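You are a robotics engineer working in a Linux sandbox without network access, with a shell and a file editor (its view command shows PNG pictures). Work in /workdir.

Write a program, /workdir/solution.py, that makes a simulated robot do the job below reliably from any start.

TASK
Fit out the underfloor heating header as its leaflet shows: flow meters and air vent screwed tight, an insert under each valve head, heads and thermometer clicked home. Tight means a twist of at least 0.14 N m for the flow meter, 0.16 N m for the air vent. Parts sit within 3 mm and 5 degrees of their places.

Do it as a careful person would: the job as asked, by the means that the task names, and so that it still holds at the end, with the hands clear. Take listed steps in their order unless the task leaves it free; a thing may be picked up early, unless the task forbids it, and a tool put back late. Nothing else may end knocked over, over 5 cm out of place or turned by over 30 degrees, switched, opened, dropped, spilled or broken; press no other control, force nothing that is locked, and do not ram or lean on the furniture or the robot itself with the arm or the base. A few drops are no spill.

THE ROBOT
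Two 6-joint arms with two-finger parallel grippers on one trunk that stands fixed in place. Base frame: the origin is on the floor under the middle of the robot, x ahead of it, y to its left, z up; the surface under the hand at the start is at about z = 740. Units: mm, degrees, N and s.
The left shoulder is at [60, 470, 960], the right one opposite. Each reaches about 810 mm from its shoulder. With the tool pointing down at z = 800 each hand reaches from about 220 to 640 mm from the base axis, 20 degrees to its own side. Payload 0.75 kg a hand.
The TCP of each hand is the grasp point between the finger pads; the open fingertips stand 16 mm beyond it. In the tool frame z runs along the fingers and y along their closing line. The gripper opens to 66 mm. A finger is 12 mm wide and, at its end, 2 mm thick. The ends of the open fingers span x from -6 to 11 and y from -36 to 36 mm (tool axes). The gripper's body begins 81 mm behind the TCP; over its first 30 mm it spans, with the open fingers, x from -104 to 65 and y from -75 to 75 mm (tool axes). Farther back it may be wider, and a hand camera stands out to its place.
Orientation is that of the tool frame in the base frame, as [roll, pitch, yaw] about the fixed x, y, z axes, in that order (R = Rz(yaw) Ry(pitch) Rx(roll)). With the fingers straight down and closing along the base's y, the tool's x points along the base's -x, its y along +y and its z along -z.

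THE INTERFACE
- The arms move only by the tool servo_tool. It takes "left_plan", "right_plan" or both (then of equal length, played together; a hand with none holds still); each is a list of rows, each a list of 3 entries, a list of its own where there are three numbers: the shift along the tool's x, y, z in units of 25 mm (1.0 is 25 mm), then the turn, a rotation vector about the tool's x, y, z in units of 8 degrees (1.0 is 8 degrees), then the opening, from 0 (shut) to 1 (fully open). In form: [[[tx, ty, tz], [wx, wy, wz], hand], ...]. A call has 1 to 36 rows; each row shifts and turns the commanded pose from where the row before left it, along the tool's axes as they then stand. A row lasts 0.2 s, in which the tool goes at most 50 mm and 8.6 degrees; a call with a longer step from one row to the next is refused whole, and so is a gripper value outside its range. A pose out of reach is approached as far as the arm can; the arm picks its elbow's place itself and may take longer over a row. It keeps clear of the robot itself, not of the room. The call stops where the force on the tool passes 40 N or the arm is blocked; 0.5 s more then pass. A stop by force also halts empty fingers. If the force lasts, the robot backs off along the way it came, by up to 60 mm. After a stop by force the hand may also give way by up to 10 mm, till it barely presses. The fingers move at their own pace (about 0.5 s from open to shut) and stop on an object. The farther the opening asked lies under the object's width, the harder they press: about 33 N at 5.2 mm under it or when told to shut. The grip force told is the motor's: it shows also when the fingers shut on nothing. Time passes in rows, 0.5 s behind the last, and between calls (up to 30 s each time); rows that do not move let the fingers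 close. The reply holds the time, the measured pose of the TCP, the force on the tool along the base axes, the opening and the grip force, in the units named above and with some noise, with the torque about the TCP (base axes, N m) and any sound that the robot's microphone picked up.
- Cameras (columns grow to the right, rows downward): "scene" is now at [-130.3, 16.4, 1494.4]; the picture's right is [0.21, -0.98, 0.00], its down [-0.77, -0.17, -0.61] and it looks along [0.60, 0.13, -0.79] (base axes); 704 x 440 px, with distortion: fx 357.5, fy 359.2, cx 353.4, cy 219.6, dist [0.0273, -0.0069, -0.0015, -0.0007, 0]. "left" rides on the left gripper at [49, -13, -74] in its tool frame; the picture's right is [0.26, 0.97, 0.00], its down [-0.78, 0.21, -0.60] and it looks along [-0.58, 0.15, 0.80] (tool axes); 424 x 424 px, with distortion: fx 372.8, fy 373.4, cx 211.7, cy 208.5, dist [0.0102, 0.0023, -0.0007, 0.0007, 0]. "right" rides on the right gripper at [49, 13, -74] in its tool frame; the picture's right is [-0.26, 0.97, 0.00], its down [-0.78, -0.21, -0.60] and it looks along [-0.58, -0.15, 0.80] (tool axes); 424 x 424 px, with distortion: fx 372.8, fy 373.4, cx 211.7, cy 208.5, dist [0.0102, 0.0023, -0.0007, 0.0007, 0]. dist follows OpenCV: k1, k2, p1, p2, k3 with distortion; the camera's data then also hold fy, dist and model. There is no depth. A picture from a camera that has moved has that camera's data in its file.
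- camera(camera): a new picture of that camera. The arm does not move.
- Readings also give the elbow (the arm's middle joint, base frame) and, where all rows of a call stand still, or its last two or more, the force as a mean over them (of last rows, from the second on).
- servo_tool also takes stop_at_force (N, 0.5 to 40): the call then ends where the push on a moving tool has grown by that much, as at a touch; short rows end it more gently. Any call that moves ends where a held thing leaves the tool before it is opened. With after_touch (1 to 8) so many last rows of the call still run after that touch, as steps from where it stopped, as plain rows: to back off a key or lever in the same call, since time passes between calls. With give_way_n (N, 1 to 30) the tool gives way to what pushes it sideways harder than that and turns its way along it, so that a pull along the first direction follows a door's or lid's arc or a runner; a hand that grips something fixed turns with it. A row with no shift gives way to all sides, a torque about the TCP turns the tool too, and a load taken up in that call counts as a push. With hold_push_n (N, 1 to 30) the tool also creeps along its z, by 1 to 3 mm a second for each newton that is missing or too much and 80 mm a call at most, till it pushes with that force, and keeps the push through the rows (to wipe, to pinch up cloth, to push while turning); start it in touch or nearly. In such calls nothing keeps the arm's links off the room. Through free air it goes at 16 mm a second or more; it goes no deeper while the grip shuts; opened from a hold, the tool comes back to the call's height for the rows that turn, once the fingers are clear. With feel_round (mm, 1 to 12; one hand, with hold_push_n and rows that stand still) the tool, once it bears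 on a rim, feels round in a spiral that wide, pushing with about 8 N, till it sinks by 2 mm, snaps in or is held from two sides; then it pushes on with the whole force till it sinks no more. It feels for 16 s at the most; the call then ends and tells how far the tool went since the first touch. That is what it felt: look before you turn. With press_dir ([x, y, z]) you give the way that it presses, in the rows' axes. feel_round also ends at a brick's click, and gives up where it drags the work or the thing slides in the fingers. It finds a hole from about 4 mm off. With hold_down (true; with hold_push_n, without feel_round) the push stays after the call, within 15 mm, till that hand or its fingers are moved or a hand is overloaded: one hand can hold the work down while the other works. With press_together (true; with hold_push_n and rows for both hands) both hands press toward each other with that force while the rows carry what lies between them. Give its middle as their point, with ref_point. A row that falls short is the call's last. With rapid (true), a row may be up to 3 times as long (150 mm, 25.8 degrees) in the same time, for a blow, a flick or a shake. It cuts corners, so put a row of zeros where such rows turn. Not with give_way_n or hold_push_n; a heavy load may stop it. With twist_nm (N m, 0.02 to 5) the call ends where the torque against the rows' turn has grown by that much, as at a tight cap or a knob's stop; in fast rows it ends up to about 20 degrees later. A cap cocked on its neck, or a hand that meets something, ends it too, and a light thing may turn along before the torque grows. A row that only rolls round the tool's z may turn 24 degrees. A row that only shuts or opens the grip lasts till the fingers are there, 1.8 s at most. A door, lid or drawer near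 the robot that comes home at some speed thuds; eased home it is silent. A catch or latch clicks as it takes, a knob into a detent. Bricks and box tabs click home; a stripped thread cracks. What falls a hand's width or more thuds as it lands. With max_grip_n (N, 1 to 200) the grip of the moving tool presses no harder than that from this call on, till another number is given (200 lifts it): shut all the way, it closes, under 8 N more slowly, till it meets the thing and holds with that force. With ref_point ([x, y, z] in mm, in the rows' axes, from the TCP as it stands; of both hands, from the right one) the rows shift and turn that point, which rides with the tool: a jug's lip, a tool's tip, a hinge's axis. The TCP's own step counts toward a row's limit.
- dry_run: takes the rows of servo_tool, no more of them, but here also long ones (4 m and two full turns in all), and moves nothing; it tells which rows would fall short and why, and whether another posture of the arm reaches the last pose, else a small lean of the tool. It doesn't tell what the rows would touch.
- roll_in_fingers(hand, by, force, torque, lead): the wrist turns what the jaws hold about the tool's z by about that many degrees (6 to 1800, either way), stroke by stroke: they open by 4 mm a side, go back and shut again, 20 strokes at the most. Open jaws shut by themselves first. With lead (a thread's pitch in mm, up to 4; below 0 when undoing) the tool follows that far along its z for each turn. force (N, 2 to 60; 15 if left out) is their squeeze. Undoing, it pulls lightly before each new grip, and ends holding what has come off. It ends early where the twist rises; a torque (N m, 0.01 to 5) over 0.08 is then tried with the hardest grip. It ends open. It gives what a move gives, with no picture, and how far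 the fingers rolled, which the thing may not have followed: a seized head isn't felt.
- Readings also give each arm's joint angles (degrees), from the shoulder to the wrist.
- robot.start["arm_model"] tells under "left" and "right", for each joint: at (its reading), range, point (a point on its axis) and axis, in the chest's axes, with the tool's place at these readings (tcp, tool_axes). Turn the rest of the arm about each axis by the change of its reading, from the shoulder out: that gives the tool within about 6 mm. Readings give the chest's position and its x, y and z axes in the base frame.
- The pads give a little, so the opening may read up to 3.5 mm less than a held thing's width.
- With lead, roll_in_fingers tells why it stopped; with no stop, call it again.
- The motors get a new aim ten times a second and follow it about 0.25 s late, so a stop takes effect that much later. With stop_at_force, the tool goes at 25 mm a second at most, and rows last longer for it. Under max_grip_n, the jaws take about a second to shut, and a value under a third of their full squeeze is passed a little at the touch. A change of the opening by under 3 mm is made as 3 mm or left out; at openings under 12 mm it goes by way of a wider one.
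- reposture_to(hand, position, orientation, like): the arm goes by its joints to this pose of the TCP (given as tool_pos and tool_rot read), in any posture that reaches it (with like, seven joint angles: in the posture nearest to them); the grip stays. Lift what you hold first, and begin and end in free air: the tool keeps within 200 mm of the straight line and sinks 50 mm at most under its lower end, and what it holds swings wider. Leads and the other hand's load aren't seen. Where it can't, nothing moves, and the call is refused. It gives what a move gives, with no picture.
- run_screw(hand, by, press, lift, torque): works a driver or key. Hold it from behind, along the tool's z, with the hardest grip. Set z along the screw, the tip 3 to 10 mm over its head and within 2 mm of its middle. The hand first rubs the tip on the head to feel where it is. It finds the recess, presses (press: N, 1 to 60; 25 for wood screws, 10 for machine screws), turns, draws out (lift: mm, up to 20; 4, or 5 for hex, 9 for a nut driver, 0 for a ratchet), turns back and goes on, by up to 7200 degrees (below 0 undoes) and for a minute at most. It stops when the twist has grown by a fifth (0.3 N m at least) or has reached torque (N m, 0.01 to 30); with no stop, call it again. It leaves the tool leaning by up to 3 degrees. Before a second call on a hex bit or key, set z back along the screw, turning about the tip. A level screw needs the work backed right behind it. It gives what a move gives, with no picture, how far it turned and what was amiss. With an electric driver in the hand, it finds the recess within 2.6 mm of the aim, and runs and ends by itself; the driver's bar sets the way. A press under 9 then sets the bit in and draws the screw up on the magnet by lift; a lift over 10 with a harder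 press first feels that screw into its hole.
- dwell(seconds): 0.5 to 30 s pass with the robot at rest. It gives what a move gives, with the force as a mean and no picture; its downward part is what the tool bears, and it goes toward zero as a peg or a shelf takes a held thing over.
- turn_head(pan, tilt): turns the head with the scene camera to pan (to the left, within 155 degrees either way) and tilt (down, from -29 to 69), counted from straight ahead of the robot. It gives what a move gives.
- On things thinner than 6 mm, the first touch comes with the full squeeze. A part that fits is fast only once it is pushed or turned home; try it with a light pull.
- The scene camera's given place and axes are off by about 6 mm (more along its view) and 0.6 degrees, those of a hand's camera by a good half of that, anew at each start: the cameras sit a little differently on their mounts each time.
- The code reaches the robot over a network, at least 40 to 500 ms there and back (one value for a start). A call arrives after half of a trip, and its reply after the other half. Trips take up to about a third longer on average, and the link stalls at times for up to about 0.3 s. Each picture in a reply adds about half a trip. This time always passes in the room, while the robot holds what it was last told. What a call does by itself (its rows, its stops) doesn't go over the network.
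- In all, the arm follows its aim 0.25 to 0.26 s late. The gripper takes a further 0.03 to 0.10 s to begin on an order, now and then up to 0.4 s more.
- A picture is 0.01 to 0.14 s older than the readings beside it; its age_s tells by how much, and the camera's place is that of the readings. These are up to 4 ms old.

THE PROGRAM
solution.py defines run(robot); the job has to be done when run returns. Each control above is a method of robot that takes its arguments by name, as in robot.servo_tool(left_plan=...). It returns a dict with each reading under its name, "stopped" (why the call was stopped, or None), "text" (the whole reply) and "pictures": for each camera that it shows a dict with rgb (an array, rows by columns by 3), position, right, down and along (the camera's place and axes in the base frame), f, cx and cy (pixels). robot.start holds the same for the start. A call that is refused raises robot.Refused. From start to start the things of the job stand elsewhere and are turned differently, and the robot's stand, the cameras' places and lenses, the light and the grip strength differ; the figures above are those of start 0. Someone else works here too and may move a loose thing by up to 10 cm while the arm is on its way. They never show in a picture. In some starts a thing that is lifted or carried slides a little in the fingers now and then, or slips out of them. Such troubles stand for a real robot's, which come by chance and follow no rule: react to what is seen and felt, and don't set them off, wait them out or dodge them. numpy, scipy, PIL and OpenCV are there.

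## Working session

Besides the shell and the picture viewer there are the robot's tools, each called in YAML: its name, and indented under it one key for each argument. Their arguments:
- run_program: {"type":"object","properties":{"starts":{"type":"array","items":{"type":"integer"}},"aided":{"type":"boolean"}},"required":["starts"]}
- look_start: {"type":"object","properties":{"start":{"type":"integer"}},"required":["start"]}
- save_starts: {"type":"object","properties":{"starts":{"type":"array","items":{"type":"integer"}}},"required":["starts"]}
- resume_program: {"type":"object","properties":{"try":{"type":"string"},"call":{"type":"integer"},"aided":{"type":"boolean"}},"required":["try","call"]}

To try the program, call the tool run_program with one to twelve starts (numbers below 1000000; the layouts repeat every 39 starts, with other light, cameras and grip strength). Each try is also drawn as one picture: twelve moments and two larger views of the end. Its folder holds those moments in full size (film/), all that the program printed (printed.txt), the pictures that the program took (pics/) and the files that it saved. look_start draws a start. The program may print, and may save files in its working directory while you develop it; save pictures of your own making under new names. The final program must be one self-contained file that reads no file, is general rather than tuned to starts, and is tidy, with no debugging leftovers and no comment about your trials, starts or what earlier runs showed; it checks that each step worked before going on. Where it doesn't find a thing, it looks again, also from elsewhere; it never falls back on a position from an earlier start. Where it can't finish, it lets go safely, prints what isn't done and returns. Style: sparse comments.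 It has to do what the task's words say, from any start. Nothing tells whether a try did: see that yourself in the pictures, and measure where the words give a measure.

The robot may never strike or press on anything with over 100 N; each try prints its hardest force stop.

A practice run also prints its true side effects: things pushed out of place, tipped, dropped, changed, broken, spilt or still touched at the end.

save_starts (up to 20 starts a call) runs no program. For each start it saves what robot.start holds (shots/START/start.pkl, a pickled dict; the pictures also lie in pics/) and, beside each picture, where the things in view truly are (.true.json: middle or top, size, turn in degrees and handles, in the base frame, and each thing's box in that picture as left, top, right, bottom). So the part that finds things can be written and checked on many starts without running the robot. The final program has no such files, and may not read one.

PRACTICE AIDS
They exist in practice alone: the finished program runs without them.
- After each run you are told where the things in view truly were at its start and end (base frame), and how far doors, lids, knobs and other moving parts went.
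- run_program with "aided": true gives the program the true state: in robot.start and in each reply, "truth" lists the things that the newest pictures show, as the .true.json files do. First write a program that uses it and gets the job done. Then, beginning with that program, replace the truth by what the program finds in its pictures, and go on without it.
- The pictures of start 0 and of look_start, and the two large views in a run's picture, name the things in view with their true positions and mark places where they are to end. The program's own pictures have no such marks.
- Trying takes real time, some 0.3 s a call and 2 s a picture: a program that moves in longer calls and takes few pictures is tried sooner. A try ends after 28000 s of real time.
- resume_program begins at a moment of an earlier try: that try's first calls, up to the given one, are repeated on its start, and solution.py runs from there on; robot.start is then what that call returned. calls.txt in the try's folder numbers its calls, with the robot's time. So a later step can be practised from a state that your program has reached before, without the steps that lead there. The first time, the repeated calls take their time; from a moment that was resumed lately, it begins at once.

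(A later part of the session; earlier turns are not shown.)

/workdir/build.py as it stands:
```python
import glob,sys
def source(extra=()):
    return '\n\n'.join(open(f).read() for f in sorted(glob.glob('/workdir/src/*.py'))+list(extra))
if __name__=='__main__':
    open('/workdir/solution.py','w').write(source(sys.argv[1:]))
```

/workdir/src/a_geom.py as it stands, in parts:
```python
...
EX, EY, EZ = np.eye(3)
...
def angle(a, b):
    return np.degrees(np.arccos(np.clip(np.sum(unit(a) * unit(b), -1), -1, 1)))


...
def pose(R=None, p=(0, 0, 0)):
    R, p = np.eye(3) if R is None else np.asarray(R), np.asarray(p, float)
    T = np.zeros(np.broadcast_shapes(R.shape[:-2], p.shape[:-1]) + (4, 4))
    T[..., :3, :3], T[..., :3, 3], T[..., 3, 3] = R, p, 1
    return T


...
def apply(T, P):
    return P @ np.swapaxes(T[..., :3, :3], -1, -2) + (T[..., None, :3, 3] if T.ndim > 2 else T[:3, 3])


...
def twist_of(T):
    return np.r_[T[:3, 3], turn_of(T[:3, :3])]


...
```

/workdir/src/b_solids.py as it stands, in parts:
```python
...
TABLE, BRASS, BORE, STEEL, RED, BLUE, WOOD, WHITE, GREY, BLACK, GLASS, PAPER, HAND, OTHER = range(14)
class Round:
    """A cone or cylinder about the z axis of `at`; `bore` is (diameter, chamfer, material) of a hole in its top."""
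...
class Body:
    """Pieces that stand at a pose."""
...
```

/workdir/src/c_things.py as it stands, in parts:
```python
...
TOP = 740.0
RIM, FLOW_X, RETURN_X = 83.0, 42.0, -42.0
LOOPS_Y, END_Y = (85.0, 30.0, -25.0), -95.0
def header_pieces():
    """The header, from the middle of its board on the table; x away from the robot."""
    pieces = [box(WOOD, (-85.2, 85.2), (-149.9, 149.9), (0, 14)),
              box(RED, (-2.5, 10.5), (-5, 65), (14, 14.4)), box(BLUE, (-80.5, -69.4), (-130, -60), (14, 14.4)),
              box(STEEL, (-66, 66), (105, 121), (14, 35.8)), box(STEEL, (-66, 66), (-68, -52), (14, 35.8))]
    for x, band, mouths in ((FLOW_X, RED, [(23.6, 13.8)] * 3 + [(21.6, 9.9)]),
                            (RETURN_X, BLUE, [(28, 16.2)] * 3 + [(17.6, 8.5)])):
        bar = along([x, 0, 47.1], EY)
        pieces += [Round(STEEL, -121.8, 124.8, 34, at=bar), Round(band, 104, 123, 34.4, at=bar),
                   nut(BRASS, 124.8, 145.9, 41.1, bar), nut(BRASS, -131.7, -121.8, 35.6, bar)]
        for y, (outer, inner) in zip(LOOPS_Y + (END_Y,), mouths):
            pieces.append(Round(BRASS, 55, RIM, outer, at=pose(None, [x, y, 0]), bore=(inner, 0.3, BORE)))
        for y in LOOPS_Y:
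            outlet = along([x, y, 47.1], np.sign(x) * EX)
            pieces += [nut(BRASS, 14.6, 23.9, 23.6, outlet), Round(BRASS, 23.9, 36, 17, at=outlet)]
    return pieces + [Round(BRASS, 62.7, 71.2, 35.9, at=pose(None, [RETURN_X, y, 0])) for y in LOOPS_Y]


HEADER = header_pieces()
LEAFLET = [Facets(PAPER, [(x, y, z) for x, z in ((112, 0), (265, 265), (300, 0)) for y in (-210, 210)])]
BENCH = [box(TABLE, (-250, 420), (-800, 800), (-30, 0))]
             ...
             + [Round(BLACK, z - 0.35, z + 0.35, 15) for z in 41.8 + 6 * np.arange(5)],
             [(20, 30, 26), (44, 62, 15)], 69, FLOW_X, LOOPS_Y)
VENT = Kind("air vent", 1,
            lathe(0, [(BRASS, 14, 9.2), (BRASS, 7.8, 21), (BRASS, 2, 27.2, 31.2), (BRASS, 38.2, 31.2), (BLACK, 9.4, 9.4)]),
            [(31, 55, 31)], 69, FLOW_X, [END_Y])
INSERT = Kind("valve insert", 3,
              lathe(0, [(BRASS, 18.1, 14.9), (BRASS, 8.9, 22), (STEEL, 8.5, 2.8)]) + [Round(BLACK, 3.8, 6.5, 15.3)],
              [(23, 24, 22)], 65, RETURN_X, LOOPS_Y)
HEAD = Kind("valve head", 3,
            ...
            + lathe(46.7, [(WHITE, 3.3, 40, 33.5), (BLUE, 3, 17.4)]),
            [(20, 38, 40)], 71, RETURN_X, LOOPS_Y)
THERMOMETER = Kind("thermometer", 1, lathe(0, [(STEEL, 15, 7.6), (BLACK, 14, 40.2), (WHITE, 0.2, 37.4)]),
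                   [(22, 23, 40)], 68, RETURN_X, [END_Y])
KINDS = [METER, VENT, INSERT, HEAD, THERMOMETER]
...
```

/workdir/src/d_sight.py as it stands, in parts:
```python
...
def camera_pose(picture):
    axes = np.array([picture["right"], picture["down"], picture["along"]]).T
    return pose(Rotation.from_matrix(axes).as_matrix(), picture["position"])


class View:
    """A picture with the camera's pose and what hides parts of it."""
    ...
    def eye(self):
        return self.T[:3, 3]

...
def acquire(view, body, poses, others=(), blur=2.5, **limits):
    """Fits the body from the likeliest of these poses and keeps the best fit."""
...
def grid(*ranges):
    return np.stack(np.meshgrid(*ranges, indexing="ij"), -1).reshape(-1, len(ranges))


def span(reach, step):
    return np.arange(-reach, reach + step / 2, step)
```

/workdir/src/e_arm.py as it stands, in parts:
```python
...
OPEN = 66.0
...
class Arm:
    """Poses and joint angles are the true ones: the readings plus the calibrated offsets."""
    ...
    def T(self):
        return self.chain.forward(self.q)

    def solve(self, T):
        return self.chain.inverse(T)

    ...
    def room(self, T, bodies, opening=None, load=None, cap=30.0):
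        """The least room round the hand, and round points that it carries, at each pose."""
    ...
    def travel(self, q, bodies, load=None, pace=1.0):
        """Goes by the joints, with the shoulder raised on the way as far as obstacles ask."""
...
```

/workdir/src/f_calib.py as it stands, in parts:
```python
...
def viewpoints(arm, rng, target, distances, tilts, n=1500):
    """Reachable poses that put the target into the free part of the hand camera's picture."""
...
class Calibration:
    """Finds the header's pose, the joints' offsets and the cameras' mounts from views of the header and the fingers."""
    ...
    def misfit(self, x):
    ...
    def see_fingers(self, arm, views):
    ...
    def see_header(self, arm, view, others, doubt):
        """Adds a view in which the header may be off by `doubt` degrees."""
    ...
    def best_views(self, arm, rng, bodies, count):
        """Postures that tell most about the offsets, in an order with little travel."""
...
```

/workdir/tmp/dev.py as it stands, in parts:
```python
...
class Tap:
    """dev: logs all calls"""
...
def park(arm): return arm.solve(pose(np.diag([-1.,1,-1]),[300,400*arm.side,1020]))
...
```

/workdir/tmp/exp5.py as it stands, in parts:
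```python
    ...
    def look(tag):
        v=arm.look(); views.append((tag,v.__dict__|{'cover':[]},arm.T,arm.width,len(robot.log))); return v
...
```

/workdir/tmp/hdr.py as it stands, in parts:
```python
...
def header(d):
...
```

View /workdir/tmp/a.png

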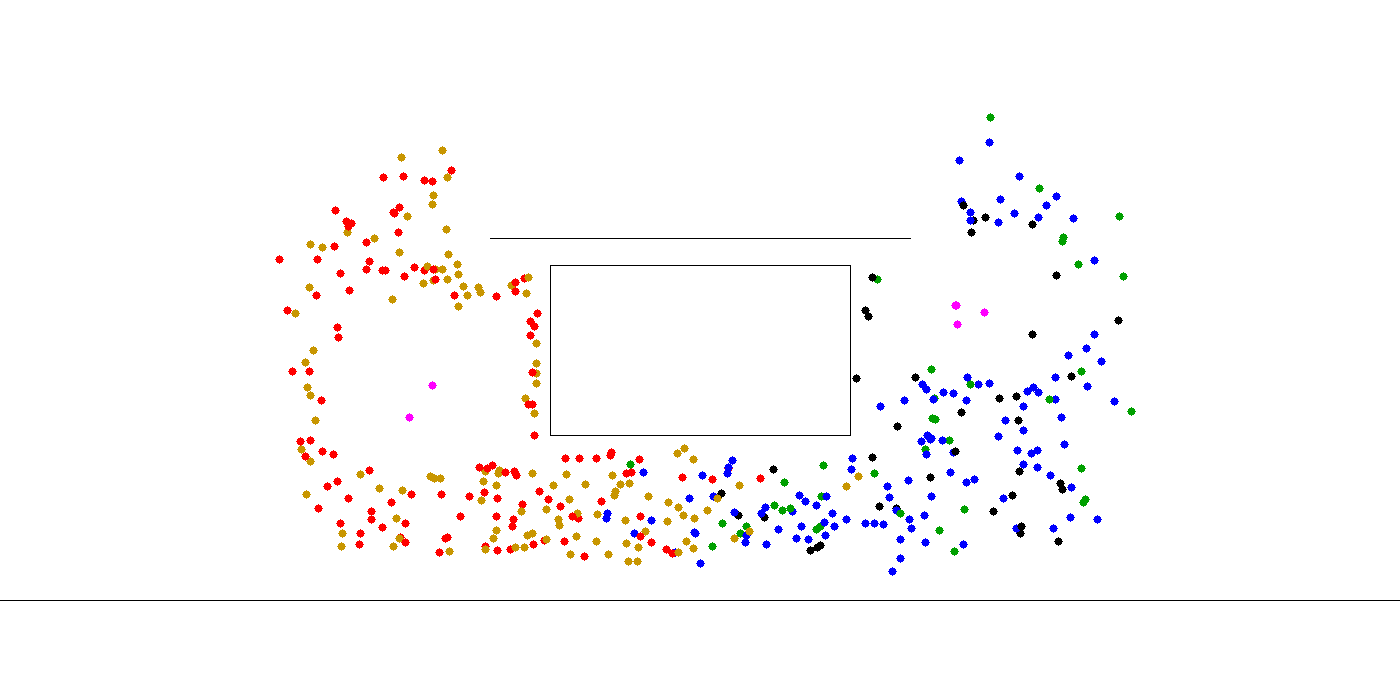

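```bash
cd /workdir && python3 - <<'E'
s=open('src/c_things.py').read()
s=s.replace('RIM, FLOW_X, RETURN_X = 83.0,','RIM, FLOW_X, RETURN_X = 81.0,')
s=s.replace('(-149.9, 149.9), (0, 14))','(-149.9, 149.9), (0, 12))').replace('(14, 14.4)','(12, 12.4)').replace('(14, 35.8)','(12, 33.8)').replace('47.1','45.1').replace('Round(BRASS, 55, RIM','Round(BRASS, 53, RIM').replace('62.7, 71.2','60.7, 69.2')
s=s.replace('(44, 62, 15)], 69,','(44, 62, 15)], 68.5,').replace('[(31, 55, 31)], 69','[(31, 55, 31)], 67').replace('22)], 65','22)], 63').replace('40)], 71','40)], 69').replace('40)], 68','40)], 66')
open('src/c_things.py','w').write(s)
E
cat > tmp/exp7.py <<'E'
def run(robot):
    robot=Tap(robot); rng=np.random.default_rng(0); arms=[Arm(robot,h) for h in('left','right')]
    p=robot.start['pictures']['scene']; v=View(p,camera_pose(p)); header=Body(HEADER,pose(None,[540,20,TOP]))
    a,_=acquire(v,header,pose(None,grid(span(160,5),span(200,5),[0])+[540,20,TOP]),[Body(BENCH,header.T)],blur=1.5,spread=(20,20,8,.7,.7,2))
    cal=Calibration(arms,header); cal.solve(); print('header',a,twist_of(header.T))
    world=lambda:[header,Body(LEAFLET,header.T),Body(BENCH,header.T)]
    for arm in arms: arm.travel(park(arm),world())
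    log=[]; truth=[robot.start.get('truth')]
    def keep(tag,arm,v):
        d=v.__dict__|{'cover':[]}; d['rgb']=d['rgb'].astype(np.float16); log.append((tag,arm.name,d,arm.angles,arm.width,robot.log[-1][2].get('truth')))
    for arm in arms:
        p=robot.start['pictures'][arm.name]; views=[View(p,np.eye(4))]; print('fingers',cal.see_fingers(arm,views))
        for k,q in enumerate(cal.best_views(arm,rng,world(),7)):
            arm.travel(q,world()); v=arm.look(); views.append(v); keep('cal',arm,v)
            a=cal.see_header(arm,v,world()[1:],10 if k<2 else 5); print(arm.name,q.round(),'agree',round(a,2),'hdr',twist_of(header.T)[[0,1,2,5]],'off',arm.offset)
        print('fingers',cal.see_fingers(arm,views),cal.x[4:].reshape(2,12)[:,6:]); print('misfit',cal.misfit(cal.x)[28:].std())
        for x,y in((-150,90),(-130,320),(90,330)):
            target=apply(header.T,np.array([x,y*arm.side,10.])); T,q=viewpoints(arm,rng,target,(320,360),(0,60),2500)
            cost=angle((T@arm.mount)[:,:3,3]-target,EZ)+.1*np.abs(q[:,[3,5]]).sum(1); i=np.argsort(cost)[:60]; i=i[arm.room(T[i],world(),OPEN,cap=60)>40][0]
            arm.travel(q[i],world()); v=arm.look(); keep('survey',arm,v); print('survey',q[i].round(),cost[i])
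        arm.travel(park(arm),world())
    p=robot.camera(camera='scene')['pictures']['scene']; v=View(p,camera_pose(p)); keep('scene',arm,v)
    print(robot.dwell(seconds=.5)['t'],time.process_time())
    pickle.dump((cal.x,cal.guess,log,truth,{k:v for k,v in robot.start.items() if k!='pictures'},[(a.offset,a.mount) for a in arms],header.T),open('log.pkl','wb'))
E
python3 build.py tmp/dev.py tmp/exp7.py; df -h /workdir | tail -1
```

```text
/dev/vda        252G  2.0G   80G   3% /
```

run_program:
  starts: [0,1,2,3,8,9,14,15,24,25,29,36]
  aided: true

```text
start 0: the program ran to its end; ended at 168 s after 53 calls; force stops 0; side effects: none; picture: runs/015_start0/film.png
truly, at the start (base frame, mm): valve insert middle [618.0, 460.0, 758.0], turned -131.0 degrees; valve insert middle [414.0, 86.0, 758.0], turned 119.0 degrees; valve insert middle [377.0, 31.0, 758.0], turned -17.0 degrees; flow meter middle [363.0, 222.0, 753.0], turned -13.0 degrees; valve head middle [462.0, -134.0, 760.0], turned 82.0 degrees; flow meter middle [368.0, 329.0, 753.0], turned -38.0 degrees; valve head middle [329.0, 136.0, 760.0], turned -174.0 degrees; flow meter middle [364.0, 422.0, 753.0], turned -91.0 degrees; valve head middle [338.0, -113.0, 760.0], turned 18.0 degrees; air vent middle [583.0, -107.0, 756.0], turned -100.0 degrees; thermometer middle [373.0, -292.0, 755.0], turned 123.0 degrees; drilled block middle [477.0, 338.0, 750.0], turned -90.0 degrees; drilled block middle [557.0, -186.0, 751.0], turned -90.0 degrees; leaflet middle [721.0, 70.0, 873.0], turned -90.0 degrees
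truly, at the end (base frame, mm): valve insert middle [618.0, 460.0, 758.0], turned -131.0 degrees; valve insert middle [414.0, 86.0, 758.0], turned 119.0 degrees; valve insert middle [377.0, 31.0, 758.0], turned -17.0 degrees; flow meter middle [363.0, 222.0, 753.0], turned -13.0 degrees; valve head middle [462.0, -134.0, 760.0], turned 82.0 degrees; flow meter middle [368.0, 329.0, 753.0], turned -38.0 degrees; valve head middle [329.0, 136.0, 760.0], turned -174.0 degrees; flow meter middle [364.0, 422.0, 753.0], turned -91.0 degrees; valve head middle [338.0, -113.0, 760.0], turned 18.0 degrees; air vent middle [583.0, -107.0, 756.0], turned -100.0 degrees; thermometer middle [373.0, -292.0, 755.0], turned 123.0 degrees; red tray middle [462.0, -480.0, 752.0], turned -90.0 degrees; drilled block middle [477.0, 338.0, 750.0], turned -90.0 degrees; small flush button middle [402.0, 590.0, 752.0], turned -90.0 degrees; large flush button middle [477.0, 590.0, 752.0], turned -90.0 degrees; button bezel middle [397.0, 701.0, 746.0], turned -90.0 degrees
 0.4741835237610907 [503.78  71.73 740.     0.     0.     0.  ]
fingers 0.8745112982306715
left [  5.  21. 113.  70.  72. -27.] agree 0.5 hdr [505.65  71.77 739.32  -0.72] off [-0.99 -0.4   0.44  0.37 -0.49  1.84]
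left [ 15.  48.  62.  61.  76. 110.] agree 0.53 hdr [506.86  67.81 736.66  -0.11] off [-0.26 -0.35  1.23  1.7  -1.74  1.21]
left [ 67.  58.  33. -33. 101.  90.] agree 0.5 hdr [508.44  67.6  737.95  -0.19] off [-0.3  -0.11  0.55  1.53 -1.48  1.55]
left [ 72.  58.  53. -55. 102.   8.] agree 0.51 hdr [508.65  67.43 737.24  -0.18] off [-0.28 -0.02  0.46  1.47 -1.5   1.57]
left [  16.   56.   42.   37.   91. -115.] agree 0.47 hdr [508.75  67.43 737.29  -0.19] off [-0.29  0.01  0.42  1.46 -1.49  1.55]
left [  58.   11.  125. -107.   26. -131.] agree 0.52 hdr [508.62  67.43 737.36  -0.18] off [-0.28 -0.03  0.47  1.46 -1.49  1.55]
left [  50.    5.  133. -106.   35.    4.] agree 0.5 hdr [508.54  67.45 737.49  -0.18] off [-0.28 -0.05  0.49  1.47 -1.49  1.54]
fingers 0.8205930460156882 [[-3.4  -3.    1.36  0.13  0.34  0.2 ]
 [ 0.    0.    0.    0.    0.    0.  ]]
misfit 0.61333198901941
survey [ 39.  30.  66.  12. 109.  -0.] 7.247558795554773
survey [ 18.  16.  85.  -2. 106. -30.] 4.085807221155218
survey [  2.  43.  34.  16. 111.  39.] 14.254826354354465
fingers 0.8678585344691858
right [ 31.  24. 100.  55.  50. -54.] agree 0.43 hdr [509.87  68.93 737.49   0.01] off [-2.28  0.23  0.05  4.91  1.05  1.1 ]
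right [ 43.  20. 107.  99.  18.  41.] agree 0.44 hdr [509.83  68.99 737.68  -0.01] off [-2.23  0.04 -0.08  4.62  1.32  1.69]
right [ 29.  56.  49.  64.  61. 111.] agree 0.5 hdr [508.96  68.12 737.83  -0.14] off [-2.05 -0.1   0.18  4.78  0.97  1.65]
right [ 73.  52.  51. -40.  78.  53.] agree 0.44 hdr [509.27  68.81 738.3   -0.14] off [-1.88 -0.09  0.02  4.54  0.76  1.99]
right [ 80.  57.  50. -62.  95. -12.] agree 0.47 hdr [509.44  69.48 738.83  -0.16] off [-1.82 -0.1  -0.1   4.45  0.72  2.22]
right [ 28.  58.  34.  33.  90. -74.] agree 0.45 hdr [509.24  69.29 739.01  -0.19] off [-1.83 -0.07 -0.12  4.46  0.78  2.2 ]
right [  73.   37.   76.  -65.   48. -148.] agree 0.48 hdr [509.3   69.55 739.07  -0.2 ] off [-1.81 -0.11 -0.11  4.44  0.74  2.25]
fingers 0.8042091338870059 [[-3.31 -2.93  0.93  0.1   0.37  0.21]
 [ 2.23 -0.04 -6.96 -0.08 -0.2   0.21]]
misfit 1.3371574190584363
survey [ 47.  44.  35.  26. 104.  77.] 11.870287389921891
survey [ 27.  27.  72.  16. 111.   3.] 2.914873931856518
survey [12. 35. 55. 27. 77. 97.] 12.83832086506168
167.7 13.799898371

start 1: the program ran to its end; ended at 162 s after 55 calls; force stops 0; side effects: none; picture: runs/015_start1/film.png
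truly, at the start (base frame, mm): valve insert middle [626.0, 207.0, 758.0], turned -136.0 degrees; valve insert middle [405.0, -8.0, 758.0], turned 76.0 degrees; valve insert middle [438.0, 310.0, 758.0], turned 66.0 degrees; flow meter middle [577.0, 140.0, 753.0], turned -171.0 degrees; valve head middle [511.0, -444.0, 760.0], turned 113.0 degrees; flow meter middle [460.0, 59.0, 757.0], turned -153.0 degrees; valve head middle [521.0, -357.0, 760.0], turned -18.0 degrees; flow meter middle [689.0, 319.0, 753.0], turned 73.0 degrees; valve head middle [523.0, -256.0, 760.0], turned 69.0 degrees; air vent middle [386.0, -150.0, 756.0], turned 45.0 degrees; thermometer middle [404.0, -226.0, 755.0], turned 94.0 degrees; drilled block middle [607.0, -285.0, 751.0], turned -90.0 degrees; drilled block middle [527.0, 238.0, 750.0], turned -90.0 degrees
truly, at the end (base frame, mm): valve insert middle [626.0, 207.0, 758.0], turned -136.0 degrees; valve insert middle [405.0, -8.0, 758.0], turned 76.0 degrees; valve insert middle [438.0, 310.0, 758.0], turned 66.0 degrees; flow meter middle [577.0, 140.0, 753.0], turned -171.0 degrees; valve head middle [511.0, -444.0, 760.0], turned 113.0 degrees; flow meter middle [460.0, 59.0, 757.0], turned -153.0 degrees; valve head middle [521.0, -357.0, 760.0], turned -18.0 degrees; flow meter middle [689.0, 319.0, 753.0], turned 73.0 degrees; valve head middle [523.0, -256.0, 760.0], turned 69.0 degrees; air vent middle [386.0, -150.0, 756.0], turned 45.0 degrees; thermometer middle [404.0, -226.0, 755.0], turned 94.0 degrees; small flush button middle [452.0, 490.0, 752.0], turned -90.0 degrees; large flush button middle [527.0, 490.0, 752.0], turned -90.0 degrees; button bezel middle [447.0, 601.0, 746.0], turned -90.0 degrees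; red tray middle [512.0, -580.0, 752.0], turned -90.0 degrees; drilled block middle [527.0, 238.0, 750.0], turned -90.0 degrees
header 0.3868203021745949 [547.53 -18.78 740.     0.     0.     0.  ]
fingers 0.8984256232235591
left [ 38.  16. 118.  80.  25. -31.] agree 0.51 hdr [561.66 -35.13 742.39   0.13] off [ 0.05  0.13 -1.15 -0.3  -0.82 -2.98]
left [ 19.  27. 101.  91.  44.  91.] agree 0.55 hdr [558.39 -31.8  740.19  -0.14] off [-0.38 -0.11 -0.05  1.57 -0.45 -5.55]
left [ 25.  24. 108. 109.  30. 111.] agree 0.55 hdr [559.53 -32.89 739.79  -0.07] off [-0.27  0.11 -0.34  1.57 -0.64 -5.36]
left [ 21.  52.  43.  40.  95. -42.] agree 0.52 hdr [559.37 -32.46 740.89  -0.1 ] off [-0.29 -0.04 -0.28  1.51 -0.65 -5.33]
left [ 69.  58.  32. -57.  96. -84.] agree 0.57 hdr [559.32 -32.5  740.72  -0.07] off [-0.24 -0.07 -0.24  1.48 -0.75 -5.27]
left [  68.   55.   49.  -58.   68. -149.] agree 0.51 hdr [559.09 -32.09 740.81  -0.09] off [-0.26 -0.14 -0.16  1.49 -0.75 -5.32]
left [ 60.  27.  95. -35.  32.  81.] agree 0.52 hdr [559.32 -32.39 740.39  -0.07] off [-0.23 -0.08 -0.21  1.47 -0.79 -5.28]
fingers 0.837611116127421 [[-5.24 -0.57 -3.46  0.03  0.25  0.25]
 [ 0.    0.    0.    0.    0.    0.  ]]
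misfit 1.1326845270549477
survey [ 47.  42.  36.   9. 113.   4.] 13.17960293055467
survey [ 16.  27.  67.  13. 111.  15.] 6.276862577970181
survey [ 9. 36. 52. 22. 77. 97.] 17.718580792904422
fingers 0.8874077360907328
right [ 13.  27.  99.  76.  38. 146.] agree 0.43 hdr [554.31 -37.32 740.34  -0.64] off [-0.6  -0.62  0.84 -0.84  1.06  1.96]
right [ 17.  58.  44.  62.  73. 108.] agree 0.48 hdr [557.71 -33.8  739.99  -0.29] off [-0.1   0.17 -0.2  -0.74  0.59  2.1 ]
right [ 63.  54.  39. -36.  68. 146.] agree 0.47 hdr [557.66 -33.83 739.91  -0.3 ] off [-0.1   0.13 -0.15 -0.76  0.57  2.09]
right [ 73.  39.  84. -65.  82.  -0.] agree 0.47 hdr [557.71 -33.55 740.03  -0.31] off [-0.09  0.14 -0.2  -0.78  0.69  2.17]
right [ 58.  58.  38. -38.  91. -22.] agree 0.44 hdr [557.67 -33.46 740.17  -0.32] off [-0.09  0.07 -0.13 -0.76  0.65  2.16]
right [  8.  43.  71.  58.  84. -40.] agree 0.44 hdr [557.64 -33.47 740.19  -0.33] off [-0.09  0.08 -0.12 -0.77  0.63  2.18]
right [  63.   23.   98.  -75.   37. -140.] agree 0.48 hdr [557.73 -33.35 739.98  -0.33] off [-0.08  0.09 -0.13 -0.77  0.6   2.18]
fingers 0.8331435282718411 [[-5.25 -0.45 -3.71  0.02  0.28  0.26]
 [ 1.   -3.13  1.16 -0.36  0.03  0.23]]
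misfit 1.0028688343116978
survey [ 34.  42.  46.  24. 113.  37.] 9.268386928067747
survey [ 23.  22.  74. -12. 107. -42.] 8.093644111728334
survey [  1.  35.  59.  29.  70. 111.] 14.559491284272607
162.1 13.214605626

start 2: the program ran to its end; ended at 150 s after 56 calls; force stops 0; side effects: none; picture: runs/015_start2/film.png
truly, at the start (base frame, mm): valve insert middle [394.0, 274.0, 758.0], turned -95.0 degrees; valve insert middle [755.0, 269.0, 758.0], turned -171.0 degrees; valve insert middle [413.0, 101.0, 758.0], turned 152.0 degrees; flow meter middle [642.0, 246.0, 753.0], turned -131.0 degrees; valve head middle [401.0, -122.0, 760.0], turned 68.0 degrees; flow meter middle [634.0, 146.0, 753.0], turned 2.0 degrees; valve head middle [448.0, -353.0, 760.0], turned -116.0 degrees; flow meter middle [453.0, 31.0, 756.0], turned -119.0 degrees; valve head middle [389.0, -204.0, 760.0], turned 30.0 degrees; air vent middle [724.0, -369.0, 756.0], turned -119.0 degrees; thermometer middle [536.0, -401.0, 755.0], turned 164.0 degrees; drilled block middle [527.0, 238.0, 750.0], turned -90.0 degrees; drilled block middle [607.0, -285.0, 751.0], turned -90.0 degrees
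truly, at the end (base frame, mm): valve insert middle [394.0, 274.0, 758.0], turned -95.0 degrees; valve insert middle [755.0, 269.0, 758.0], turned -171.0 degrees; valve insert middle [413.0, 101.0, 758.0], turned 152.0 degrees; flow meter middle [642.0, 246.0, 753.0], turned -131.0 degrees; valve head middle [401.0, -122.0, 760.0], turned 68.0 degrees; flow meter middle [634.0, 146.0, 753.0], turned 2.0 degrees; valve head middle [448.0, -353.0, 760.0], turned -116.0 degrees; flow meter middle [453.0, 31.0, 756.0], turned -119.0 degrees; valve head middle [389.0, -204.0, 760.0], turned 30.0 degrees; air vent middle [724.0, -369.0, 756.0], turned -119.0 degrees; thermometer middle [536.0, -401.0, 755.0], turned 164.0 degrees; small flush button middle [452.0, 490.0, 752.0], turned -90.0 degrees; large flush button middle [527.0, 490.0, 752.0], turned -90.0 degrees; button bezel middle [447.0, 601.0, 746.0], turned -90.0 degrees; drilled block middle [527.0, 238.0, 750.0], turned -90.0 degrees; red tray middle [512.0, -580.0, 752.0], turned -90.0 degrees
truly, parts that move: bench vice screw bar turns from 0 (shut) to 200 (open) degrees: 0 at the start, 0 to 0 on the way, 0 at the end
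header 0.45667780240625033 [564.5 -26.8 740.    0.    0.    0. ]
fingers 0.8972049307204116
left [ 38.  17. 115.  74.  26. -25.] agree 0.49 hdr [554.57 -33.58 739.93   0.28] off [-1.02 -0.13 -0.24  2.27  1.41  1.74]
left [ 23.  26. 104. 104.  30. 115.] agree 0.51 hdr [552.92 -31.91 736.51   0.13] off [-1.27  0.07  0.35  3.72  1.49 -0.16]
left [18. 55. 41. 59. 86. 55.] agree 0.51 hdr [552.39 -31.63 738.5    0.17] off [-1.21 -0.29  0.49  3.41  1.36  0.25]
left [ 38.  58.  30.   9.  84. -48.] agree 0.51 hdr [552.04 -31.81 739.6    0.23] off [-1.15 -0.45  0.56  3.39  1.27  0.34]
left [ 73.  58.  43. -60. 102. -26.] agree 0.49 hdr [552.08 -32.03 739.63   0.28] off [-1.08 -0.44  0.51  3.32  1.19  0.49]
left [  66.   39.   66.  -63.   54. -138.] agree 0.53 hdr [552.07 -31.88 739.45   0.27] off [-1.08 -0.43  0.51  3.28  1.16  0.5 ]
left [  63.   39.   93. -102.   35. -141.] agree 0.48 hdr [552.09 -31.63 739.24   0.25] off [-1.1  -0.41  0.5   3.27  1.15  0.47]
fingers 0.8613874168012795 [[ 0.14 -1.27  4.93  0.19  0.18 -0.19]
 [ 0.    0.    0.    0.    0.    0.  ]]
misfit 1.2454455082950886
survey [ 48.  40.  38.   9. 112.   5.] 13.211314803950366
survey [ 17.  26.  68.  14. 112.  16.] 6.547955176025836
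survey [ 9. 35. 53. 22. 77. 97.] 17.890921318352508
fingers 0.8931252170070964
right [ 28.  17. 116.  89.  32. -26.] agree 0.5 hdr [558.48 -25.3  739.22   0.98] off [ 0.57 -0.22  0.51  0.24 -2.27  0.76]
right [ 11.  54.  56.  50.  97. -36.] agree 0.47 hdr [560.02 -23.45 739.8    1.16] off [ 0.62  0.09 -0.16 -0.17 -2.3   1.09]
right [  18.   58.   32.   22.   87. -125.] agree 0.43 hdr [560.2  -23.18 739.3    1.13] off [ 0.74  0.33 -0.32 -0.04 -2.33  0.91]
right [ 73.  38.  86. -65.  82.   1.] agree 0.49 hdr [560.34 -22.45 739.93   1.09] off [ 0.84  0.28 -0.37 -0.09 -2.41  1.13]
right [ 56.  17. 118. -89.  46.   5.] agree 0.49 hdr [560.14 -22.41 740.17   1.04] off [ 0.86  0.18 -0.27 -0.12 -2.43  1.18]
right [ 64.  55.  39. -36.  69. 146.] agree 0.5 hdr [560.15 -22.46 740.09   1.05] off [ 0.86  0.19 -0.28 -0.11 -2.46  1.17]
right [ 14.  27.  99.  77.  38. 145.] agree 0.46 hdr [560.12 -22.45 739.95   1.02] off [ 0.86  0.23 -0.31 -0.11 -2.47  1.19]
fingers 0.8510108680802378 [[-0.01 -1.09  4.43  0.19  0.27 -0.16]
 [ 1.19  1.69 -0.55 -0.24 -0.2   0.07]]
misfit 1.3708686654741253
survey [ 45.  39.  49.   3. 112.  -1.] 10.078705238148908
survey [ 23.  24.  71. -12. 108. -42.] 7.951941853942698
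survey [  3.  38.  53.  28.  71. 114.] 14.901982738392201
149.9 13.239601362

start 3: the program ran to its end; ended at 150 s after 52 calls; force stops 0; side effects: none; picture: runs/015_start3/film.png
truly, at the start (base frame, mm): valve insert middle [685.0, 273.0, 758.0], turned -145.0 degrees; valve insert middle [331.0, 75.0, 758.0], turned -90.0 degrees; valve insert middle [386.0, -138.0, 758.0], turned -145.0 degrees; flow meter middle [383.0, 8.0, 753.0], turned -115.0 degrees; valve head middle [720.0, -269.0, 760.0], turned -76.0 degrees; flow meter middle [652.0, 385.0, 753.0], turned -63.0 degrees; valve head middle [361.0, -85.0, 760.0], turned 2.0 degrees; flow meter middle [321.0, 156.0, 753.0], turned 126.0 degrees; valve head middle [424.0, -211.0, 760.0], turned -55.0 degrees; air vent middle [332.0, -219.0, 756.0], turned 143.0 degrees; thermometer middle [528.0, -312.0, 753.0], turned 103.0 degrees; drilled block middle [538.0, -237.0, 751.0], turned -92.0 degrees; red tray middle [462.0, -530.0, 752.0], turned -90.0 degrees; drilled block middle [477.0, 288.0, 750.0], turned -90.0 degrees
truly, at the end (base frame, mm): valve insert middle [685.0, 273.0, 758.0], turned -145.0 degrees; valve insert middle [331.0, 75.0, 758.0], turned -90.0 degrees; valve insert middle [386.0, -138.0, 758.0], turned -145.0 degrees; flow meter middle [383.0, 8.0, 753.0], turned -115.0 degrees; valve head middle [720.0, -269.0, 760.0], turned -76.0 degrees; flow meter middle [652.0, 385.0, 753.0], turned -63.0 degrees; valve head middle [361.0, -85.0, 760.0], turned 2.0 degrees; flow meter middle [321.0, 156.0, 753.0], turned 126.0 degrees; valve head middle [424.0, -211.0, 760.0], turned -55.0 degrees; air vent middle [332.0, -219.0, 756.0], turned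 143.0 degrees; thermometer middle [528.0, -312.0, 753.0], turned 103.0 degrees; small flush button middle [402.0, 540.0, 752.0], turned -90.0 degrees; red tray middle [462.0, -530.0, 752.0], turned -90.0 degrees; drilled block middle [477.0, 288.0, 750.0], turned -90.0 degrees; large flush button middle [477.0, 540.0, 752.0], turned -90.0 degrees; button bezel middle [397.0, 651.0, 746.0], turned -90.0 degrees
header 0.42617552951899584 [510.27  22.44 740.     0.     0.     0.  ]
fingers 0.898009443202425
left [ 22.  20. 107.  51.  45. -61.] agree 0.45 hdr [513.    26.8  740.12   0.08] off [ 0.69  0.05 -0.04 -3.7  -1.44 -1.35]
left [ 71.  57.  52. -51.  92.  11.] agree 0.48 hdr [513.54  24.68 741.91   0.19] off [ 0.73  0.03 -0.27 -3.25 -1.18 -1.49]
left [ 66.  25. 104. -84.  52. -83.] agree 0.55 hdr [514.46  24.77 739.59   0.09] off [ 0.65  0.52 -0.63 -3.42 -1.1  -1.46]
left [  60.   18.  113.  -96.   26. -142.] agree 0.51 hdr [514.32  24.9  739.38   0.09] off [ 0.66  0.53 -0.61 -3.4  -1.11 -1.44]
left [ 20.  52.  44.  29.  91. -85.] agree 0.49 hdr [514.15  25.02 739.91   0.09] off [ 0.66  0.42 -0.54 -3.37 -1.11 -1.48]
left [ 15.  21. 113.  94.  47.  83.] agree 0.53 hdr [514.18  25.04 739.86   0.1 ] off [ 0.67  0.43 -0.55 -3.39 -1.1  -1.48]
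left [27. 58. 32. 47. 84. 92.] agree 0.53 hdr [514.13  25.04 739.98   0.1 ] off [ 0.67  0.42 -0.54 -3.39 -1.09 -1.49]
fingers 0.8173211542741825 [[ 1.51 -0.99 -4.4  -0.02  0.33  0.15]
 [ 0.    0.    0.    0.    0.    0.  ]]
misfit 0.8033504057522362
survey [ 43.  38.  53.  14. 113.   5.] 8.035596622962462
survey [ 23.  20.  80.   1. 107. -24.] 3.3265198460105396
survey [ 3. 25. 71. 24. 72. 88.] 17.014793145451257
fingers 0.9066127367475049
right [  33.   17.  110.   35.   27. -100.] agree 0.5 hdr [505.89  16.77 739.95  -0.95] off [ 1.2   0.35 -0.21 -4.39  1.05 -0.53]
right [ 39.  17. 116.  97.  23. -26.] agree 0.55 hdr [509.39  20.   739.54  -0.49] off [ 1.06  1.3  -1.58 -4.68  1.39 -0.59]
right [ 23.  25. 104.  84.  30. 143.] agree 0.53 hdr [507.63  18.14 739.65  -0.68] off [ 1.    0.71 -0.8  -3.83  1.27 -1.31]
right [27. 57. 31. 51. 91. 62.] agree 0.56 hdr [506.57  17.05 740.1   -0.77] off [ 1.01  0.34 -0.41 -3.91  1.12 -1.19]
right [ 69.  57.  40. -45. 102. -15.] agree 0.55 hdr [506.55  16.66 739.72  -0.74] off [ 0.94  0.43 -0.41 -3.76  1.19 -1.4 ]
right [ 78.  46.  71. -62.  89.  -3.] agree 0.55 hdr [506.47  16.24 739.49  -0.71] off [ 0.88  0.46 -0.38 -3.68  1.24 -1.54]
right [  71.   30.   86.  -69.   44. -144.] agree 0.54 hdr [506.42  15.93 739.35  -0.69] off [ 0.84  0.46 -0.36 -3.64  1.28 -1.6 ]
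fingers 0.8671784128359942 [[ 1.45 -1.12 -3.75  0.01  0.26  0.12]
 [-1.67  5.72 -3.25  0.04  0.33  0.21]]
misfit 1.3656470568519732
survey [ 49.  40.  42.  14. 112.  27.] 8.880797272080478
survey [ 22.  21.  81.  13. 109.  -3.] 3.141170756177673
survey [  5.  51.  31.  37. 103.  69.] 11.185782539454383
150.0 13.738033324

start 8: the program ran to its end; ended at 166 s after 53 calls; force stops 0; side effects: none; picture: runs/015_start8/film.png
truly, at the start (base frame, mm): valve insert middle [319.0, 44.0, 758.0], turned 120.0 degrees; valve insert middle [389.0, 138.0, 758.0], turned 104.0 degrees; valve insert middle [316.0, 277.0, 758.0], turned -33.0 degrees; flow meter middle [389.0, 44.0, 752.0], turned -122.0 degrees; valve head middle [463.0, -385.0, 760.0], turned 97.0 degrees; flow meter middle [366.0, 201.0, 753.0], turned -2.0 degrees; valve head middle [347.0, -254.0, 760.0], turned -19.0 degrees; flow meter middle [384.0, -90.0, 753.0], turned 76.0 degrees; valve head middle [364.0, -333.0, 760.0], turned -154.0 degrees; air vent middle [316.0, -42.0, 756.0], turned 40.0 degrees; thermometer middle [546.0, -198.0, 755.0], turned 101.0 degrees; drilled block middle [477.0, 238.0, 750.0], turned -90.0 degrees; red tray middle [462.0, -580.0, 752.0], turned -90.0 degrees; drilled block middle [557.0, -285.0, 751.0], turned -90.0 degrees; leaflet middle [721.0, -30.0, 873.0], turned -90.0 degrees
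truly, at the end (base frame, mm): valve insert middle [319.0, 44.0, 758.0], turned 120.0 degrees; valve insert middle [389.0, 138.0, 758.0], turned 104.0 degrees; valve insert middle [316.0, 277.0, 758.0], turned -33.0 degrees; flow meter middle [389.0, 44.0, 752.0], turned -122.0 degrees; valve head middle [463.0, -385.0, 760.0], turned 97.0 degrees; flow meter middle [366.0, 201.0, 753.0], turned -2.0 degrees; valve head middle [347.0, -254.0, 760.0], turned -19.0 degrees; flow meter middle [384.0, -90.0, 753.0], turned 76.0 degrees; valve head middle [364.0, -333.0, 760.0], turned -154.0 degrees; air vent middle [316.0, -42.0, 756.0], turned 40.0 degrees; thermometer middle [546.0, -198.0, 755.0], turned 101.0 degrees; small flush button middle [402.0, 490.0, 752.0], turned -90.0 degrees; large flush button middle [477.0, 490.0, 752.0], turned -90.0 degrees; button bezel middle [397.0, 601.0, 746.0], turned -90.0 degrees; red tray middle [462.0, -580.0, 752.0], turned -90.0 degrees; drilled block middle [477.0, 238.0, 750.0], turned -90.0 degrees
6991823370626545 [508.99 -32.42 740.     0.     0.     0.  ]
fingers 0.865475580469156
left [ 63.  16. 107. -45.  44.  24.] agree 0.5 hdr [503.   -33.12 739.28   0.19] off [-0.27 -0.14  0.43  1.72  0.45 -0.33]
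left [ 20.  42.  72.  61.  80. -12.] agree 0.54 hdr [503.28 -31.66 739.77  -0.1 ] off [-0.6  -0.41  0.62  2.02  0.4  -1.05]
left [ 23.  22. 108.  95.  41.  88.] agree 0.54 hdr [503.76 -32.47 738.91  -0.08] off [-0.59 -0.19  0.39  2.16  0.34 -1.13]
left [ 27.  54.  38.  44.  70. 128.] agree 0.55 hdr [503.39 -32.08 739.56  -0.08] off [-0.59 -0.36  0.53  2.13  0.29 -1.11]
left [ 69.  58.  34. -56.  94. -58.] agree 0.54 hdr [503.48 -32.24 739.16  -0.07] off [-0.58 -0.37  0.54  2.09  0.27 -1.12]
left [  73.   56.   46.  -58.   73. -149.] agree 0.51 hdr [503.47 -31.99 739.38  -0.09] off [-0.6  -0.37  0.54  2.09  0.29 -1.13]
left [  70.   38.   98.  -99.   41. -138.] agree 0.49 hdr [503.62 -31.91 739.14  -0.12] off [-0.61 -0.33  0.52  2.09  0.28 -1.18]
fingers 0.8151429782009089 [[-4.53 -0.01  4.22 -0.29  0.05 -0.12]
 [ 0.    0.    0.    0.    0.    0.  ]]
misfit 0.6233111997885551
survey [ 55.  41.  40.   3. 115. -16.] 10.238492084754283
survey [ 29.  22.  75.   4. 110. -18.] 2.5619150460155775
survey [ 13.  44.  32.  17. 109.  50.] 16.058333368161506
fingers 0.9311910241776974
right [ 30.  10. 124.  99.  29.  31.] agree 0.49 hdr [509.48 -26.67 739.19   0.56] off [-0.67  0.55 -0.82  2.02  0.3  -0.46]
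right [  26.   10.  117.   40.   29. -110.] agree 0.48 hdr [507.88 -27.82 739.79   0.36] off [-0.57  0.12 -0.38  2.36 -0.06 -1.03]
right [ 79.  38.  87. -62.  86.   3.] agree 0.53 hdr [508.83 -26.5  740.45   0.43] off [-0.14  0.16 -0.68  1.84 -0.57 -0.12]
right [  53.   57.   34.  -29.   90. -102.] agree 0.5 hdr [509.61 -25.8  740.16   0.51] off [-0.16  0.19 -0.78  1.9  -0.53 -0.33]
right [  70.   20.  105.  -77.   42. -133.] agree 0.53 hdr [509.59 -25.78 739.96   0.49] off [-0.13  0.17 -0.75  1.87 -0.6  -0.3 ]
right [14. 54. 49. 62. 93. 69.] agree 0.56 hdr [509.46 -25.76 740.3    0.47] off [-0.14  0.3  -0.88  1.83 -0.49 -0.33]
right [ 69.  56.  33. -25.  95.  99.] agree 0.54 hdr [509.52 -25.64 740.38   0.47] off [-0.15  0.26 -0.86  1.84 -0.49 -0.27]
fingers 0.8394420451165261 [[-4.66  0.25  3.95 -0.29  0.11 -0.09]
 [ 2.76 -4.69 -1.59  0.13 -0.   -0.2 ]]
misfit 1.4512030040580945
survey [ 44.  33.  53.  13. 109.  21.] 8.04064918165706
survey [ 16.  22.  80.  10. 111.  -9.] 3.118978521594322
survey [ 1. 33. 58. 29. 82. 87.] 11.840480926928159
166.1 13.50332845

start 9: the program ran to its end; ended at 178 s after 53 calls; force stops 0; side effects: none; picture: runs/015_start9/film.png
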